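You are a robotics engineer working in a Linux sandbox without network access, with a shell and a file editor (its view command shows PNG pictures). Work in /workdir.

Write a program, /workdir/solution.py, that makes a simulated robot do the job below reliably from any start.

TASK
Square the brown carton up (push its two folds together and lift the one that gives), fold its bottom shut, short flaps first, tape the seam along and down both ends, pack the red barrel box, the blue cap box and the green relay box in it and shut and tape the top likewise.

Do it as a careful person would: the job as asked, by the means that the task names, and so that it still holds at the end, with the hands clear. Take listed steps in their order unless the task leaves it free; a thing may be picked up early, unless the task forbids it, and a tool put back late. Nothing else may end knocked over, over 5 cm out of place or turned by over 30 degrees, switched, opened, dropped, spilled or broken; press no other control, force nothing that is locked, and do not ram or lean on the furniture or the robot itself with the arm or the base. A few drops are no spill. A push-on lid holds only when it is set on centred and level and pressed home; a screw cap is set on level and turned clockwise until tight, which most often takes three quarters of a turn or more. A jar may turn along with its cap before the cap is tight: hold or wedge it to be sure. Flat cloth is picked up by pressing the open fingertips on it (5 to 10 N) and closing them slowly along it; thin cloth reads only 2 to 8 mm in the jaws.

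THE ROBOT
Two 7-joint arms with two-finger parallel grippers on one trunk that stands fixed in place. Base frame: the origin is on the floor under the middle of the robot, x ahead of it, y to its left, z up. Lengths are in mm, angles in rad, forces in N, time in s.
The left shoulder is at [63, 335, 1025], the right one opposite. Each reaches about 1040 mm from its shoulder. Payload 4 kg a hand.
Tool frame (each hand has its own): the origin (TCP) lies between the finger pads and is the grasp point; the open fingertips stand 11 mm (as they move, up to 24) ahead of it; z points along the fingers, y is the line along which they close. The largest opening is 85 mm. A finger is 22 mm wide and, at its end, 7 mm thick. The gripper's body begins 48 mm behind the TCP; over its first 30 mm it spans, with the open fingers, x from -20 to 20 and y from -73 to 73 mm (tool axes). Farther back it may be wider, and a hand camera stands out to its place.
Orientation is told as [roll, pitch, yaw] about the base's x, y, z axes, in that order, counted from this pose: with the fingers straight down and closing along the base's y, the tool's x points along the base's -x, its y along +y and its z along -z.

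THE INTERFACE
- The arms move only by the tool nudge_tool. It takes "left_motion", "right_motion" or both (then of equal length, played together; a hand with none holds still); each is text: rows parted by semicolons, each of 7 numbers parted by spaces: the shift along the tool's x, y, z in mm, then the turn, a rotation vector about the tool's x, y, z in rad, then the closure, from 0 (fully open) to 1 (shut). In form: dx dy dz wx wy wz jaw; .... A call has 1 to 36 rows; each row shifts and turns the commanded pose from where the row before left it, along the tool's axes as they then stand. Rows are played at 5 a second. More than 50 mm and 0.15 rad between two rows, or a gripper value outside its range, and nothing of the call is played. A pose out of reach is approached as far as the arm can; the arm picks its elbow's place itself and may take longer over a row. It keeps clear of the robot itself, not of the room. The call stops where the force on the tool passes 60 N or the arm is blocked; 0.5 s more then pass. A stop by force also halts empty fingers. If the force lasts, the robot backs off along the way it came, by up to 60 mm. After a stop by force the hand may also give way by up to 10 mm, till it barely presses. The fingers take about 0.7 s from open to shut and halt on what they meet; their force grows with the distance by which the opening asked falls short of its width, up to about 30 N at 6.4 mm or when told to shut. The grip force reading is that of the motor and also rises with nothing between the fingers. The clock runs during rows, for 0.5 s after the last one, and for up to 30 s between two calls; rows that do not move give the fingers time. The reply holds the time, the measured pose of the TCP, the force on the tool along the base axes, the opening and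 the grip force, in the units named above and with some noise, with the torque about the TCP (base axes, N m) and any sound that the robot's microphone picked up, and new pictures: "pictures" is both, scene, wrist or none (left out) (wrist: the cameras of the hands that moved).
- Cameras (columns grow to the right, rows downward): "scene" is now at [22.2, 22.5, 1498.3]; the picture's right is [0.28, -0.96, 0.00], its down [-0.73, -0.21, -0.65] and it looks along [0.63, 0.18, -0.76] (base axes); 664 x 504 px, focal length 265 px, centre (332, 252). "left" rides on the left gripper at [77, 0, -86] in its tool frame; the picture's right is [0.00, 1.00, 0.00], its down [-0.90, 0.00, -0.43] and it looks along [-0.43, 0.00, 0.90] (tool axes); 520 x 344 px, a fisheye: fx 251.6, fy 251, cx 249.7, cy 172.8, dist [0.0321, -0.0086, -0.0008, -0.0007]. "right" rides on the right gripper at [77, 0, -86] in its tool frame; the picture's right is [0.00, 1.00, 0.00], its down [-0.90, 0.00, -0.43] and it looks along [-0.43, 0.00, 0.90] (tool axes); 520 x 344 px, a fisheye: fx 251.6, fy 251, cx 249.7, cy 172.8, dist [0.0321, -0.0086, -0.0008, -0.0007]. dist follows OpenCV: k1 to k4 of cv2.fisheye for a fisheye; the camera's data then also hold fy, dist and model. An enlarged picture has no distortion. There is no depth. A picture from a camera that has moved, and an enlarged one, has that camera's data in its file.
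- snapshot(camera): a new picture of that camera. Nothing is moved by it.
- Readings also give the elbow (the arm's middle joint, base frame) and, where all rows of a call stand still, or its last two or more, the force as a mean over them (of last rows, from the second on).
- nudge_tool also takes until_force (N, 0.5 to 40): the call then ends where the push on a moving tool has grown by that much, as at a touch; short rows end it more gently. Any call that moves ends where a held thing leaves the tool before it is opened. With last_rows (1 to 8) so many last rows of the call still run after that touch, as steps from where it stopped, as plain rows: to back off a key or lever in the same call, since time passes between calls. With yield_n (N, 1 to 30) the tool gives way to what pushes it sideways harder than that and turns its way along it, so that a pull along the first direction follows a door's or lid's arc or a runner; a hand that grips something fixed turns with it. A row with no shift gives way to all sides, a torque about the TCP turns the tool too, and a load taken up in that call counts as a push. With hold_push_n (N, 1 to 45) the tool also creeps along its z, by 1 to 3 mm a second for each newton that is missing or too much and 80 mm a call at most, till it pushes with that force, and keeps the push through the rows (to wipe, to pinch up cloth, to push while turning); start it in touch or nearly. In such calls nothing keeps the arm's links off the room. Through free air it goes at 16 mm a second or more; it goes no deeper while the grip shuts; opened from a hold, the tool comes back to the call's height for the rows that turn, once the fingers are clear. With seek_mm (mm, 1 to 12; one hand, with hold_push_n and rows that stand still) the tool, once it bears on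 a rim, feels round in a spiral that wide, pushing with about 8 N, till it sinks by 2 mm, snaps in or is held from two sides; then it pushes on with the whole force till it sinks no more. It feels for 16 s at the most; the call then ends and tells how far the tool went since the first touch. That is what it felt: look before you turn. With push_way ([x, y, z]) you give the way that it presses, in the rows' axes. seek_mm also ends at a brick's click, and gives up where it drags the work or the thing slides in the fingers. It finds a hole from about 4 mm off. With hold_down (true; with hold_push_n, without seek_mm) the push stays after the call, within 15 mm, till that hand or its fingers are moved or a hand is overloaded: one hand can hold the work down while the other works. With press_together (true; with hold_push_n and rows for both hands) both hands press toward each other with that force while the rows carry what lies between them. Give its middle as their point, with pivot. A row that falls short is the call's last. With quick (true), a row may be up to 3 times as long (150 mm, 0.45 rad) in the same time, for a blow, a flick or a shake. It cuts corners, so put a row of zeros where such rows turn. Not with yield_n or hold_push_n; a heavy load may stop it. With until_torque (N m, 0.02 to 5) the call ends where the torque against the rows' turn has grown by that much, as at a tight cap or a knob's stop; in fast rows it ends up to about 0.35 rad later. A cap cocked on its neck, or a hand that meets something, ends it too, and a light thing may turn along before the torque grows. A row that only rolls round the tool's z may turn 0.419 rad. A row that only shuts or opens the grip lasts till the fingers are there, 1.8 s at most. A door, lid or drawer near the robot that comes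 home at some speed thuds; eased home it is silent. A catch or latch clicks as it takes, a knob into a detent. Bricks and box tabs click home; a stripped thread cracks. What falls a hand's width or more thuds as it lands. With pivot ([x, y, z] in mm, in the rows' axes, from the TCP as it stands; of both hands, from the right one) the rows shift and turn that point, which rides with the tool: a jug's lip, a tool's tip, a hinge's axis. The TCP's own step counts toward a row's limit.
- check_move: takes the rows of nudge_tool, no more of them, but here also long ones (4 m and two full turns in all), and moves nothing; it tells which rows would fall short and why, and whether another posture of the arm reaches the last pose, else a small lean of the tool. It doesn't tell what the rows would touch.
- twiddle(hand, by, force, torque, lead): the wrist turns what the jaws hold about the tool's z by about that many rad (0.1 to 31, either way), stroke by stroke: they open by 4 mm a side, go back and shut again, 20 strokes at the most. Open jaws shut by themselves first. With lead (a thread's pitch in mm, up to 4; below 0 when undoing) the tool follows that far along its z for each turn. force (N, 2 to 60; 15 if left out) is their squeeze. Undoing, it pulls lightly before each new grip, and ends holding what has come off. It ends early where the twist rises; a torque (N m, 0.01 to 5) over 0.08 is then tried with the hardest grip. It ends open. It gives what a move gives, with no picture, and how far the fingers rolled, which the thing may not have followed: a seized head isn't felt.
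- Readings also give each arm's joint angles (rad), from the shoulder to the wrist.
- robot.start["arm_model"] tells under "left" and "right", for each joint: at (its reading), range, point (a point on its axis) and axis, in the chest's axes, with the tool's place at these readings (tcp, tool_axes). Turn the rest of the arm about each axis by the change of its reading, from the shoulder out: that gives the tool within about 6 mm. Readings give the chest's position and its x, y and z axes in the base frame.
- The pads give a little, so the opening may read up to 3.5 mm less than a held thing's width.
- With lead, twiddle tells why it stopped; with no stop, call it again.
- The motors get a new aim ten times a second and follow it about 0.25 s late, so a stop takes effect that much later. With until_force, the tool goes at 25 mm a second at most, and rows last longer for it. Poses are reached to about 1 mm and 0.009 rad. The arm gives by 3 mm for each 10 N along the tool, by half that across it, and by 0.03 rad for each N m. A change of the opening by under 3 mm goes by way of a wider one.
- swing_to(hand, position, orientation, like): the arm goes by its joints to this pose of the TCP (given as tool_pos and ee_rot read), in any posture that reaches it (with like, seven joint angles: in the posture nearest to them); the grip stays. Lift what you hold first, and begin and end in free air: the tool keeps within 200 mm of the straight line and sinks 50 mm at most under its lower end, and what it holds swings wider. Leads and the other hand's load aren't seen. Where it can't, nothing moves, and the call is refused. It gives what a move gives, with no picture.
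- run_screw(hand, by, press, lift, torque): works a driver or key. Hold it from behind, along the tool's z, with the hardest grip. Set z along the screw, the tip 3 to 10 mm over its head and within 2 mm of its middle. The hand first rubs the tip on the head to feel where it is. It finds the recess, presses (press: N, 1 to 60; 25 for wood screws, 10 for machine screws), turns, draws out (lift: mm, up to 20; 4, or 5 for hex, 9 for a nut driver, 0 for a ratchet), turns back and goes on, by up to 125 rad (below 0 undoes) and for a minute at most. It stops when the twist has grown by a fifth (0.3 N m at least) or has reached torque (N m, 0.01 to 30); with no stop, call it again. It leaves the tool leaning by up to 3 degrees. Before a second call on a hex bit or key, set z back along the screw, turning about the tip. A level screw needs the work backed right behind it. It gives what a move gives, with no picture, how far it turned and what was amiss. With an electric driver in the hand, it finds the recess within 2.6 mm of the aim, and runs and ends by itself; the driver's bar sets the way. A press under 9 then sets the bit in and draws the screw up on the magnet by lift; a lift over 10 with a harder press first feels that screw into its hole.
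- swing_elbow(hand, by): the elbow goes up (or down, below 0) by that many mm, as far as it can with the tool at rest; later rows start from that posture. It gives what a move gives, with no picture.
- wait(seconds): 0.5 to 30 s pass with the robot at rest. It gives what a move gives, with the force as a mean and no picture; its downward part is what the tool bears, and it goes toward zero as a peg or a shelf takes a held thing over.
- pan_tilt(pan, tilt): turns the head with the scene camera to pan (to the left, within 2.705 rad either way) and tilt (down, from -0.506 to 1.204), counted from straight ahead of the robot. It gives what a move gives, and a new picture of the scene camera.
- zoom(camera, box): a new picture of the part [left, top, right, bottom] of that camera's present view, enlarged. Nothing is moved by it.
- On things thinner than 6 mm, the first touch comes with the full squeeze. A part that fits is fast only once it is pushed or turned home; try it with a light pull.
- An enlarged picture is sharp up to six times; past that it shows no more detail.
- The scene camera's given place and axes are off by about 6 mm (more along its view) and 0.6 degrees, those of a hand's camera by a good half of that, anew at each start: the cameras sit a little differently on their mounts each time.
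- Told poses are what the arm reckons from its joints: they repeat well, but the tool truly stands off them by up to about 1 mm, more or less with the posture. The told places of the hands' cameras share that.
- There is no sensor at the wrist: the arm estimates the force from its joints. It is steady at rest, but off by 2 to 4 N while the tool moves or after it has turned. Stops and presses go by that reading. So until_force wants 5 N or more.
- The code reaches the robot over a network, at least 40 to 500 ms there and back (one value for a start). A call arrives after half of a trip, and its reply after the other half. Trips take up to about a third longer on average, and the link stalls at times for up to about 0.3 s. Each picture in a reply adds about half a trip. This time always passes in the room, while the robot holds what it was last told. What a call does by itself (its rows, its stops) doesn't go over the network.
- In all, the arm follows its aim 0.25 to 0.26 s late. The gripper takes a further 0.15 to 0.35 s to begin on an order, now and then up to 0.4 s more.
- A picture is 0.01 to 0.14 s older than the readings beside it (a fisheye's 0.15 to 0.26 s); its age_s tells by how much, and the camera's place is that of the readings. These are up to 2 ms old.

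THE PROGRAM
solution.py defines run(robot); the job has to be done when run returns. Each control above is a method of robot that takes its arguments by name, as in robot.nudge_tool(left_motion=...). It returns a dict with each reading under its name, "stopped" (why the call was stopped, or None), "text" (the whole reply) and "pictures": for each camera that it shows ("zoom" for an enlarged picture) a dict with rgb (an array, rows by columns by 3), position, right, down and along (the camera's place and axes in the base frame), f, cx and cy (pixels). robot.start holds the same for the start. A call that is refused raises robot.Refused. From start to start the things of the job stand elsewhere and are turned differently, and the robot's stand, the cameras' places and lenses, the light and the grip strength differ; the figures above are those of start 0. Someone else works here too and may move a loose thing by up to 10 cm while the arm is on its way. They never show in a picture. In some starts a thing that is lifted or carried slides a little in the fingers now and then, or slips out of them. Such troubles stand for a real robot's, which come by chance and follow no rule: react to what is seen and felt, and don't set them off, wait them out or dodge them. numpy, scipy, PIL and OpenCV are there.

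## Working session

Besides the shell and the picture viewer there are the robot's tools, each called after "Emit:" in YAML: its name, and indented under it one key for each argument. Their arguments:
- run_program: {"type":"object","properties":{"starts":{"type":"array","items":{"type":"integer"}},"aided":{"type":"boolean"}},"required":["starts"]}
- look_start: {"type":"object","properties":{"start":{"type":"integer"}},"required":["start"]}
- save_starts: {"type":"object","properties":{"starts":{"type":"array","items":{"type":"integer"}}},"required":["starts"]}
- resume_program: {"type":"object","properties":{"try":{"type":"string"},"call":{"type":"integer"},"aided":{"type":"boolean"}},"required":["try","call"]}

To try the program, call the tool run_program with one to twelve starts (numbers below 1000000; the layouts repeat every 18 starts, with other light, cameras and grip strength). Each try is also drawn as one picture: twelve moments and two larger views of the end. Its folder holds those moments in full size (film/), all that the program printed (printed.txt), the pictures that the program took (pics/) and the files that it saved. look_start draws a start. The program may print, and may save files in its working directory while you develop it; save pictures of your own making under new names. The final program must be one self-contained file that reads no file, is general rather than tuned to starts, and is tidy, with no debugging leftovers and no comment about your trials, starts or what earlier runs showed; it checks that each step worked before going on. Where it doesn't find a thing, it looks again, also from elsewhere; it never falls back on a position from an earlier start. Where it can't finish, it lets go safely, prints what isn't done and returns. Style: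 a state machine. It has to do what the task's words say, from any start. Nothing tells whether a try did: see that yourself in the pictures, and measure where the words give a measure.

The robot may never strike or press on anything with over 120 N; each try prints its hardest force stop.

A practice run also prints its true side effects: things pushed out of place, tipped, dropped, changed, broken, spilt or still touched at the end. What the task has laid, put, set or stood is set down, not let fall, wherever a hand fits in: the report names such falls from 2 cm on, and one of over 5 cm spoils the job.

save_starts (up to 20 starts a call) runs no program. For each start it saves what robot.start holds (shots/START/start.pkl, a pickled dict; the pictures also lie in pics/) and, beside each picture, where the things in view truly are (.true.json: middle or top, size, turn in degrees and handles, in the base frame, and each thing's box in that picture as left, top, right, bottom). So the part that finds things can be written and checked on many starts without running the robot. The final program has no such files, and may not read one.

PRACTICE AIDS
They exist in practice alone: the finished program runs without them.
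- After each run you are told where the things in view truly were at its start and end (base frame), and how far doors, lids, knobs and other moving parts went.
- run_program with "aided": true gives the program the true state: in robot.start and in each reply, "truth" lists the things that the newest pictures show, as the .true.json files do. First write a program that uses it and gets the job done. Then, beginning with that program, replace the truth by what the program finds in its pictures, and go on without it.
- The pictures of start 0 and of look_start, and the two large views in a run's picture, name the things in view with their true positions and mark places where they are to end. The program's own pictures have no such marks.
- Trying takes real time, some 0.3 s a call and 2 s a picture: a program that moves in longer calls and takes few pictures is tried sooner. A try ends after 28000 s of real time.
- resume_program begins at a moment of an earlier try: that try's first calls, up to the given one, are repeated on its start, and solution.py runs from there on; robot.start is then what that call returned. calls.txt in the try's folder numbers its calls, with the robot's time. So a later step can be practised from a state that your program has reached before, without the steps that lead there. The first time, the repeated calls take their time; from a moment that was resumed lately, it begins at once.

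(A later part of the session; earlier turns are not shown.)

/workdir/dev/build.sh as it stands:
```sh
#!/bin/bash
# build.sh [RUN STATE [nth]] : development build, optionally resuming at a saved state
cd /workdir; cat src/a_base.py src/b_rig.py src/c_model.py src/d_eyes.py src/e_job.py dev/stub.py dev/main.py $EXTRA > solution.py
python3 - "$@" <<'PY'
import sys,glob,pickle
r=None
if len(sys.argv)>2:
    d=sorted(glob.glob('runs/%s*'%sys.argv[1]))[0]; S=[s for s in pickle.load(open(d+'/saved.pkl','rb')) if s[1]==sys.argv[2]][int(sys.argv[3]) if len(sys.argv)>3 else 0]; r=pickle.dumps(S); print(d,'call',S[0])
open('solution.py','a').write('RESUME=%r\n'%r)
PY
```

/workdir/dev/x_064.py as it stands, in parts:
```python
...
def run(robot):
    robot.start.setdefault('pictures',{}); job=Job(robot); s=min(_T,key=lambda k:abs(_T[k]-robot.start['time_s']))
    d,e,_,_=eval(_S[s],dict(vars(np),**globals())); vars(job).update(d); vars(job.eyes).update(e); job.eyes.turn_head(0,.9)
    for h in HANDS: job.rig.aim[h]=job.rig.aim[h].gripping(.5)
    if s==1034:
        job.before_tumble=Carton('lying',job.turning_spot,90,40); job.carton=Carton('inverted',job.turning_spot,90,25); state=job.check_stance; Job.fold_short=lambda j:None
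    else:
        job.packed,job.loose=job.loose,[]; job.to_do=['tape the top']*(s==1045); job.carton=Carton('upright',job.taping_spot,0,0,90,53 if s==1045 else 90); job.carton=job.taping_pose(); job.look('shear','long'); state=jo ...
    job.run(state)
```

```bash
cd /workdir && sed -i "s/    for h in HANDS: job.rig.aim\[h\]=job.rig.aim\[h\].gripping(.5)/    for h in HANDS: job.rig.aim[h]=job.rig.aim[h].gripping(.5)\n    LAST.update(job=job,state='x')/" dev/x_064.py && tail -n 12 dev/x_064.py | cut -c1-200 && EXTRA=dev/x_064.py dev/build.sh && cat dev/main.py dev/stub.py | cut -c1-260
```

```text
_T={1022: 1184.0, 1034: 198.1, 1045: 1110.0}

def run(robot):
    robot.start.setdefault('pictures',{}); job=Job(robot); s=min(_T,key=lambda k:abs(_T[k]-robot.start['time_s']))
    d,e,_,_=eval(_S[s],dict(vars(np),**globals())); vars(job).update(d); vars(job.eyes).update(e); job.eyes.turn_head(0,.9)
    for h in HANDS: job.rig.aim[h]=job.rig.aim[h].gripping(.5)
    LAST.update(job=job,state='x')
    if s==1034:
        job.before_tumble=Carton('lying',job.turning_spot,90,40); job.carton=Carton('inverted',job.turning_spot,90,25); state=job.check_stance; Job.fold_short=lambda j:None
    else:
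        job.packed,job.loose=job.loose,[]; job.to_do=['tape the top']*(s==1045); job.carton=Carton('upright',job.taping_spot,0,0,90,53 if s==1045 else 90); job.carton=job.taping_pose(); job.look('shea
    job.run(state)


def run(robot):
    robot.start.setdefault('pictures',{}); job=Job(robot); state=job.survey
    if RESUME:
        n,name,r=pickle.loads(RESUME); NC[0]=n; d,e,job.rig.held,jaw=eval(r,dict(vars(np),**globals())); vars(job).update(d); vars(job.eyes).update(e); state=getattr(job,name); job.eyes.turn_head(0,.9)
        for h in HANDS: job.rig.aim[h]=job.rig.aim[h].gripping(jaw[h])
    job.run(state)


import builtins, pickle, sys, functools
_log=open('log.txt','w'); _tr=open('trace.txt','w')
def log(*a): builtins.print(*a,file=_log,flush=True)
def print(*a): log('!!',*a,'@%d'%NC[0])
np.set_printoptions(precision=1,suppress=True,linewidth=200)
_call=Rig.call; TRUTH={}; NC=[0]; SAVED=[]; MEAS=[]; INHAND={}; LAST={'z':0}
NAMES={'red':'red barrel box','blue':'blue cap box','green':'green relay box','orange and red':'red tape gun'}
I=lambda v:','.join('%d'%round(x) for x in v)
def _line():
    f=sys._getframe(); out=[]
    while f:
        if isinstance(f.f_locals.get('self'),Job) and f.f_code.co_name!='run': out.append('%s:%d'%(f.f_code.co_name,f.f_lineno-f.f_code.co_firstlineno))
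        f=f.f_back
    return '/'.join(out[::-1])
def _flaps():
    out=[]
    for n,t in sorted(TRUTH.items()):
        if 'now' in t and abs(t['now'])>4.5 and abs(t['now']-90)>4.5 and n not in('right wall','back wall'): out.append(''.join(w[0] for w in n.split()).upper().replace('BF','b').replace('TF','t')+'=%.0f'%t['now'])
        elif n=='brown carton': out.insert(0,'C%s y%g t%s'%(I(t['centre']),t['yaw'],t.get('tilt')))
    return ' '.join(out)
def call(s,control,**kw):
    NC[0]+=1; o=_call(s,control,**kw); LAST['z']+=control=='zoom'
    if 'truth' in o:
        TRUTH.clear()
        for t in o['truth']: TRUTH[t['name'].replace('brown carton ','')]=t
    if 'left_elbow' in o:
        builtins.print(NC[0],control[:7],_line(),'t%.0f'%o['time_s'],*['%s p%s q%s F%s w%.0f|'%(h[0],I(s.measured(h,0).p),I(s.joints(h)*100),I(s.force(h)),s.width(h)) for h in HANDS],_flaps(),o.get('heard',''),(o.get('stopped') or '')[:40],file=_tr,flush=True)
        for h in HANDS:
            if not s.held[h]: INHAND.pop(h,None); continue
            m=s.measured(h,0); c=[(np.linalg.norm(vec(*TRUTH[n]['centre'])-m.p),n) for n in NAMES.values() if n in TRUTH]
            if h not in INHAND and c and min(c)[0]<90: INHAND[h]=[min(c)[1],vec(0,0,14*(h=='left'))]
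            if h in INHAND and INHAND[h][0] in TRUTH:
                t=TRUTH[INHAND[h][0]]; d=(GUN_HAND if h=='right' else np.eye(3))@m.R.T@(t['centre']-m.p)+(GUN_GRIP if h=='right' else 0)
                if np.linalg.norm(((d-INHAND[h][1])*(1,0,1)))>4: log('  INHAND',t['name'][:9],I(d),'tilt',t.get('tilt'),'@%d'%NC[0],_line(),'w%.0f'%s.width(h)); INHAND[h][1]=d
        if 'thud' in str(o.get('heard')): log('  THUD',NC[0],_line())
    if o.get('stopped') and 'left the tool' not in o['stopped']: log('  STOP',NC[0],_line(),o['stopped'][:60])
    return o
Rig.call=call
def true(c):
    T=TRUTH
    try:
        if not isinstance(c,Carton): t=T[NAMES[c.colour]]; return c._replace(place=vec(*t['centre'][:2],TABLE),yaw=c.yaw+wrap(t['yaw']-c.yaw))
        if c.stance=='lying': t=T['brown carton']; return c._replace(place=vec(*t['centre'][:2],TABLE),yaw=t['yaw']+180)
        m=(vec(*T['brown carton']['centre'])+T['back wall']['centre'])/2; m[2]=TABLE
        if c.stance=='on end': return c._replace(place=m)
        v=vec(*T['brown carton']['centre'])-T['back wall']['centre']; yaw=c.yaw+wrap(T['brown carton']['yaw']-c.yaw,180)
        return c._replace(place=m,yaw=yaw,shear=wrap(yaw+90-np.degrees(np.arctan2(v[1],v[0])),180))
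    except KeyError: return None
_fit=View.fit
def fit(v,g,free=()):
    r=_fit(v,g,free); who=sys._getframe(1).f_code.co_name
    if who=='fit_near': return r
    s=LAST['job'].eyes; t=true(r); m=v.misfit(r,who!='confirm')
    with np.printoptions(precision=4,threshold=10**9): MEAS.append(repr(dict(n=LAST['z']-1,state=LAST['state'],who=who,g=g,free=free,t=t,r=r,m=m,q={h:s.rig.joints(h) for h in HANDS},e={k:v for k,v in vars(s).items() if k not in('rig','scene')})))
    pickle.dump((MEAS,{k:s.rig.robot.start[k] for k in('arm_model','chest position')}),open('meas.pkl','wb'))
    e=[] if t is None else [*(r.place-t.place)[:2],r.yaw-t.yaw]
    log('  SEE' if m>.17 or max(np.abs(e+[0]))>5.5 else '  see',who[0],getattr(r,'stance',r.colour)[:6],I([*r.place[:2],*r[r._fields.index('yaw'):]]),'m%.2f'%m,'e'+I(e)); return r
View.fit=fit
_cal=Eyes.calibrate
def cal(s,S): _cal(s,S); log('  cal' if len(S)==6 else '  CAL',len(S),s.offset,'edge',s.table_edge())
Eyes.calibrate=cal
_con=View.contrast
def con(v,*a): c=_con(v,*a); log('  C%.2f'%c); return c
View.contrast=con
_hub=Eyes.hub
def hub(s):
    h=_hub(s); r=LAST['job'].hub
    if LAST['state']!='take_gun': log('  H%.0f'%(100*np.sum(h!=r)/max(r.sum(),1)))
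    return h
Eyes.hub=hub
def _state(f):
    @functools.wraps(f)
    def g(job):
        s=job.eyes; log('==',f.__name__,NC[0]); LAST.update(state=f.__name__,job=job)
        d={k:v for k,v in vars(job).items() if k not in('rig','eyes','visits','interrupted','hub')}; e={k:v for k,v in vars(s).items() if k not in('rig','scene')}
        with np.printoptions(precision=4,threshold=10**9): SAVED.append((NC[0],f.__name__,repr((d,e,s.rig.held,{h:s.rig.aim[h].jaw for h in HANDS}))))
        pickle.dump(SAVED,open('saved.pkl','wb'))
        try: return f(job)
        except Trouble as t:
            import traceback; log('  AT','/'.join('%s:%d'%(fr.f_code.co_name,n-fr.f_code.co_firstlineno) for fr,n in list(traceback.walk_tb(t.__traceback__))[1:3])); raise
    return g
for _n in 'recover survey lay_out square check_stance true_up fold_short turn_to_tape fold_long fetch_gun tip_gun flip_gun take_gun tape lay_gun_down inspect_tape turn_over turn_to_pack take_box drag_box look_inside pack_box make_room'.split():
    if hasattr(Job,_n): setattr(Job,_n,_state(getattr(Job,_n)))
```

```bash
cd /workdir && cat src/a_base.py src/b_rig.py
```

```text
"""Square a flat carton, tape its bottom, pack three boxes and tape its top.

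The job is a state machine (class Job). Rig moves the arms, and Eyes finds
things by fitting their outlines to the pictures. Lengths are in mm and, but
for joint readings, angles are in degrees.
"""
import collections
import contextlib
import itertools
import re
from typing import NamedTuple

import cv2
import numpy as np
from scipy.optimize import least_squares, minimize
from scipy.spatial.transform import Rotation

HANDS = ('left', 'right')
SIDE = {'left': 1, 'right': -1}
TABLE = 740.0
SHUT = 1.0

# The carton, from the middle of its tube to the mid-planes of its panels.
HALF_LENGTH, HALF_WIDTH = 111.6, 76.6
SHORT_HINGE, LONG_HINGE = 44.0, 48.0
FOLD, SHORT_WALL = 110.0, 150.0
FLAP = 76.0
SKIN = 1.6
FLOOR = 7.2  # the height of the shut bottom, inside
CREASE_TIME = 12  # seconds for which a fold is held so that it takes a set
SET = .6  # the share of a fold that then stays
TAPE_CONTRAST = .08

BOXES = {'red': (128, 45, 30), 'blue': (86, 45, 36), 'green': (76, 46, 33)}


def vec(*values):
    return np.array(values, float)


def sind(angle):
    return np.sin(np.radians(angle))


def cosd(angle):
    return np.cos(np.radians(angle))


def unit(v):
    return np.asarray(v, float) / np.linalg.norm(v)


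def wrap(angle, period=360):
    return (angle + period / 2) % period - period / 2


def distance(thing, other):
    return np.linalg.norm(thing.place - other.place)


def turn(axis, angle):
    return Rotation.from_rotvec(np.radians(angle) * axis).as_matrix()


def blend(first, last, t):
    """The orientation that lies the fraction t of the way between two."""
    between = Rotation.from_matrix(last @ first.T).as_rotvec()
    return Rotation.from_rotvec(between * t).as_matrix() @ first


def axes(z, x):
    """The orientation with this z axis and its x axis nearest to x."""
    z = unit(z)
    x = unit(x - z * (x @ z))
    return np.column_stack([x, np.cross(z, x), z])


AHEAD, LEFT, UP = np.eye(3)
NEUTRAL = axes(-UP, -AHEAD)

# The tape gun, in axes that have x toward its roller and z up as it lies.
GUN_ROLLER = vec(141.5, -50.5, 0)
GUN_ROLL = vec(37, 7.5, 0)
GUN_GRIP = vec(-47, -17, 4)
GUN_NECK, GUN_HEEL = vec(-60, -17, -2), vec(-128, -17, 0)
GUN_PLATE = vec((-38, 27, -29), (70, 23, -29), (153, -56, -29), (-38, -34, -29))
GUN_HALF_WIDTH = 29.0
GUN_RESTS = ((0, 0), (90, -7), (180, -3.3), (270, -21))  # roll and pitch
ROLLER_RADIUS, ROLL_RADIUS = 12.0, 55.0
GUN_HAND = turn(LEFT, 18) @ axes(-UP, AHEAD)
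GUN_UPRIGHT = np.column_stack([-UP, AHEAD, -LEFT])
GUN_WIDTHS = vec(18, 25)
LIFT_OFF = .7  # how far the gun is raised when its roller leaves the table

BOX_GRIP = 30.0
BOX_HAND = turn(LEFT, -10) @ axes(-UP, AHEAD)
BOX_WIDTHS = (25, 51)


class Trouble(Exception):
    """A step did not work."""


class OutOfReach(Trouble):
    """An arm could not follow its path."""


class Pose(NamedTuple):
    """A hand's grasp point, orientation and closure."""
    p: np.ndarray
    R: np.ndarray
    jaw: float

    def moved(self, shift):
        return self._replace(p=self.p + shift)

    def gripping(self, jaw):
        return self._replace(jaw=jaw)


def reach_of_tips(jaw):
    """How far the fingertips stand ahead of the grasp point."""
    return np.interp(jaw, (0, .18, .35, .6, 1), (11, 16.3, 20, 23, 24))


def tips_at(point, R, jaw, edge=0):
    """The pose with the fingertips, or their edge toward tool x, at a point."""
    return Pose(point - R @ vec(11 * edge, 0, reach_of_tips(jaw)), R, jaw)


class Arm:
    """The kinematics of one arm, to foresee the postures of a move."""

    UPPER, FORE, HAND = 421.0, 314.3, 309.5

    def __init__(self, hand, start):
        model, chest = start['arm_model'][hand], vec(*start['chest position'])
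        self.side = SIDE[hand]
        self.at = np.array(model['at'])
        self.limits = np.array(model['range']).T
        self.points = np.array(model['point']) + chest
        self.axes = np.array([unit(a) for a in model['axis']])
        self.tcp = np.array(model['tcp']) + chest
        self.R = Rotation.from_matrix(np.array(model['tool_axes']).T).as_matrix()
        self.shoulder = chest + vec(60, 335 * self.side, 0)

    def forward(self, q):
        """The tool's place and orientation, and the joints' points and axes."""
        steps = Rotation.from_rotvec(self.axes * (q - self.at)[:, None]).as_matrix()
        R, shift, points, directions = np.eye(3), np.zeros(3), [], []
        for point, axis, step in zip(self.points, self.axes, steps):
            points.append(R @ point + shift)
            directions.append(R @ axis)
            shift = shift + R @ (point - step @ point)
            R = R @ step
        return R @ self.tcp + shift, R @ self.R, np.array(points), np.array(directions)

    def follow(self, q, pose):
        """The joints after the least move to a pose; None if it is out of reach."""
        for _ in range(30):
            p, R, points, directions = self.forward(q)
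            error = np.r_[(pose.p - p) / 300, Rotation.from_matrix(pose.R @ R.T).as_rotvec()]
            size = np.linalg.norm(error)
            if size < 1e-3:
                break
            J = np.vstack([np.cross(directions, p - points).T / 300, directions.T])
            step = np.linalg.solve(J @ J.T + 1e-3 * np.eye(6), error * min(1, .3 / size))
            q = np.clip(q + J.T @ step, *self.limits)
        return q if size < .02 else None

    def swivel(self, q):
        """How far the elbow leans outward from its highest place."""
        points = self.forward(q)[2]
        along = unit(points[5] - points[1])
        up, elbow = unit(UP - along * along[2]), points[3] - points[1]
        return np.degrees(np.arctan2(self.side * np.cross(up, along) @ elbow, up @ elbow))

    def stretch(self, pose):
        """The distance from the shoulder to the wrist."""
        return np.linalg.norm(pose.p - self.HAND * pose.R[:, 2] - self.shoulder)

    def posture(self, pose, swivel=0):
        """The joints for a pose with the elbow leaning so far outward."""
        wrist = pose.p - self.HAND * pose.R[:, 2] - self.shoulder
        along, span = unit(wrist), np.clip(np.linalg.norm(wrist), 244, 733)
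        foot = (self.UPPER ** 2 - self.FORE ** 2 + span ** 2) / (2 * span)
        out = turn(along, -self.side * swivel) @ unit(UP - along * along[2])
        elbow = foot * along + np.sqrt(self.UPPER ** 2 - foot ** 2) * out
        R, q = np.eye(3), []
        for link in (elbow, wrist - elbow):
            x, y, z = R.T @ unit(link)
            sign = 1 if q or x > 0 else -1
            q += [np.arctan2(sign * y, sign * x), sign * np.arccos(z)]
            R = R @ Rotation.from_euler('ZY', q[-2:]).as_matrix()
        q += list(Rotation.from_matrix(R.T @ pose.R @ turn(UP, 180)).as_euler('ZYZ'))
        return np.array(q) * (-self.side, 1, self.side, 1, self.side, 1, self.side)


class Rig:
    """Moves the hands along paths given in the base frame."""

    ROWS = 36

    def __init__(self, robot):
        self.robot = robot
        self.reply = dict(robot.start)
        self.arms = {h: Arm(h, robot.start) for h in HANDS}
        self.aim = {h: self.measured(h, np.clip(1 - self.width(h) / 85, 0, 1)) for h in HANDS}
        self.held = {h: None for h in HANDS}  # the width of what a hand carries
        self.heard = []

    def call(self, control, **arguments):
        try:
            reply = getattr(self.robot, control)(**arguments)
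        except self.robot.Refused as refusal:
            raise Trouble(f'{control} was refused: {refusal}') from refusal
        self.reply.update(reply)
        for line in reply['text'].splitlines():
            if line.startswith('heard:'):
                self.heard += line[6:].replace(',', ' ').split()
        return reply

    def measured(self, hand, jaw=None):
        R = Rotation.from_euler('xyz', self.reply[hand + '_ee_rot']).as_matrix() @ NEUTRAL
        return Pose(vec(*self.reply[hand + '_tool_pos']), R, self.aim[hand].jaw if jaw is None else jaw)

    def joints(self, hand):
        return vec(*self.reply[hand + '_joint angles'])

    def width(self, hand):
        return self.reply[hand + '_width']

    def force(self, hand):
        return vec(*self.reply[hand + '_wrist_force'])

    def lag(self, hand):
        """How far the hand stands from where it was sent."""
        return self.measured(hand).p - self.aim[hand].p

    def wait(self, seconds):
        self.call('wait', seconds=seconds)

    def within_reach(self, hand, pose):
        """The pose, drawn toward the shoulder as far as is needed."""
        arm = self.arms[hand]
        while arm.stretch(pose) > 722:
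            pose = pose.moved(2 * unit((arm.shoulder - pose.p) * (1, 1, 0)))
        return pose

    def swing(self, hand, pose, swivel=0):
        """Go by the joints through free air, and end with the elbow high."""
        arm, pose = self.arms[hand], self.within_reach(hand, pose)
        orientation = Rotation.from_matrix(pose.R @ NEUTRAL).as_euler('xyz')
        reply = self.call('swing_to', hand=hand, position=pose.p.tolist(),
                          orientation=orientation.tolist(),
                          like=arm.posture(pose, swivel).tolist())
        if reply['stopped']:
            self.aim = {h: self.measured(h) for h in HANDS}
            raise Trouble(reply['stopped'])
        self.aim[hand] = pose.gripping(self.aim[hand].jaw)
        if pose.jaw != self.aim[hand].jaw:
            self.go(hand, pose)

    def go(self, hand, *poses, **options):
        return self.move({hand: poses}, **options)

    def let_go(self, hand, jaw):
        """Open a hand where it is; the robot then stops pushing on the load."""
        self.held[hand], self.aim[hand] = None, self.measured(hand)
        self.go(hand, self.aim[hand].gripping(jaw))

    def both(self, path_of, **options):
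        """Move the hands together, each along path_of(hand)."""
        return self.move({h: path_of(h) for h in HANDS}, **options)

    def move(self, paths, step=30, touch=None, guard=None):
        """Pass through the poses at step mm a row.

        A push of touch newtons ends the move and gives True; one of guard newtons is a trouble.
        """
        rows = self.subdivide(paths, step)
        options = {'until_force': touch or guard} if touch or guard else {}
        while any(rows.values()):
            count = min(self.foresee(h, r) for h, r in rows.items())
            motions = {h + '_motion': self.text(self.aim[h], r[:count]) for h, r in rows.items()}
            stopped = self.call('nudge_tool', **motions, **options)['stopped']
            if stopped:
                count = self.row_of(stopped)
                self.aim = {h: self.measured(h, rows[h][count - 1].jaw if h in rows else None)
                            for h in HANDS}
                self.check_loads()
                if 'left the tool' not in stopped:
                    if touch is None:
                        raise Trouble(stopped)
                    return True
                # Fingertips that only pressed on something have come off it.
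                rows = self.subdivide({h: r[count - 1:] for h, r in rows.items()}, step + 1)
                continue
            self.aim.update({h: r[count - 1] for h, r in rows.items()})
            self.check_loads()
            rows = {h: r[count:] for h, r in rows.items()}
            for hand in paths:
                if np.linalg.norm(self.lag(hand)) > 12 + np.linalg.norm(self.force(hand)):
                    self.aim[hand] = self.measured(hand)
                    raise OutOfReach(f'the {hand} hand fell short of its pose')
                if rows[hand] and self.arms[hand].swivel(self.joints(hand)) > 11:
                    self.call('swing_elbow', hand=hand, by=150)
        return False

    def check_loads(self):
        for hand, width in self.held.items():
            if width is not None and self.width(hand) < width / 2:
                self.held[hand] = None
                raise Trouble(f'the load slipped out of the {hand} hand')

    def subdivide(self, paths, step):
        """Cut paths of equal length into rows short enough to be played."""
        rows, last = {h: [] for h in paths}, dict(self.aim)
        for poses in zip(*paths.values()):
            goal = dict(zip(paths, poses))
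            count = 1 + int(max(
                max(np.linalg.norm(b.p - last[h].p) / step,
                    Rotation.from_matrix(last[h].R.T @ b.R).magnitude() / .14)
                for h, b in goal.items()))
            for h, b in goal.items():
                a = last[h]
                rows[h] += [Pose(a.p + (b.p - a.p) * t, blend(a.R, b.R, t), b.jaw)
                            for t in np.arange(1, count + 1) / count]
            last = goal
        return rows

    def foresee(self, hand, poses):
        """How many rows a hand can play before its elbow has to be raised."""
        arm, q = self.arms[hand], self.joints(hand)
        if arm.stretch(poses[0]) > 738:
            raise OutOfReach(f'a pose is out of reach of the {hand} arm')
        most = 60 if hand == 'right' and self.held[hand] else max(18, arm.swivel(q) + 6)
        for k, pose in enumerate(poses[:self.ROWS]):
            q = arm.follow(q, pose)
            if q is None or arm.swivel(q) > most:
                return max(k, 1)
        return min(len(poses), self.ROWS)

    @staticmethod
    def text(last, poses):
        rows = []
        for pose in poses:
            shift = last.R.T @ (pose.p - last.p)
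            twist = Rotation.from_matrix(last.R.T @ pose.R).as_rotvec()
            rows.append(' '.join(f'{v:.5f}' for v in (*shift, *twist, pose.jaw)))
            last = pose
        return ';'.join(rows)

    @staticmethod
    def row_of(stopped):
        found = re.search(r'row (\d+)', stopped)
        return int(found.group(1)) if found else 1
```

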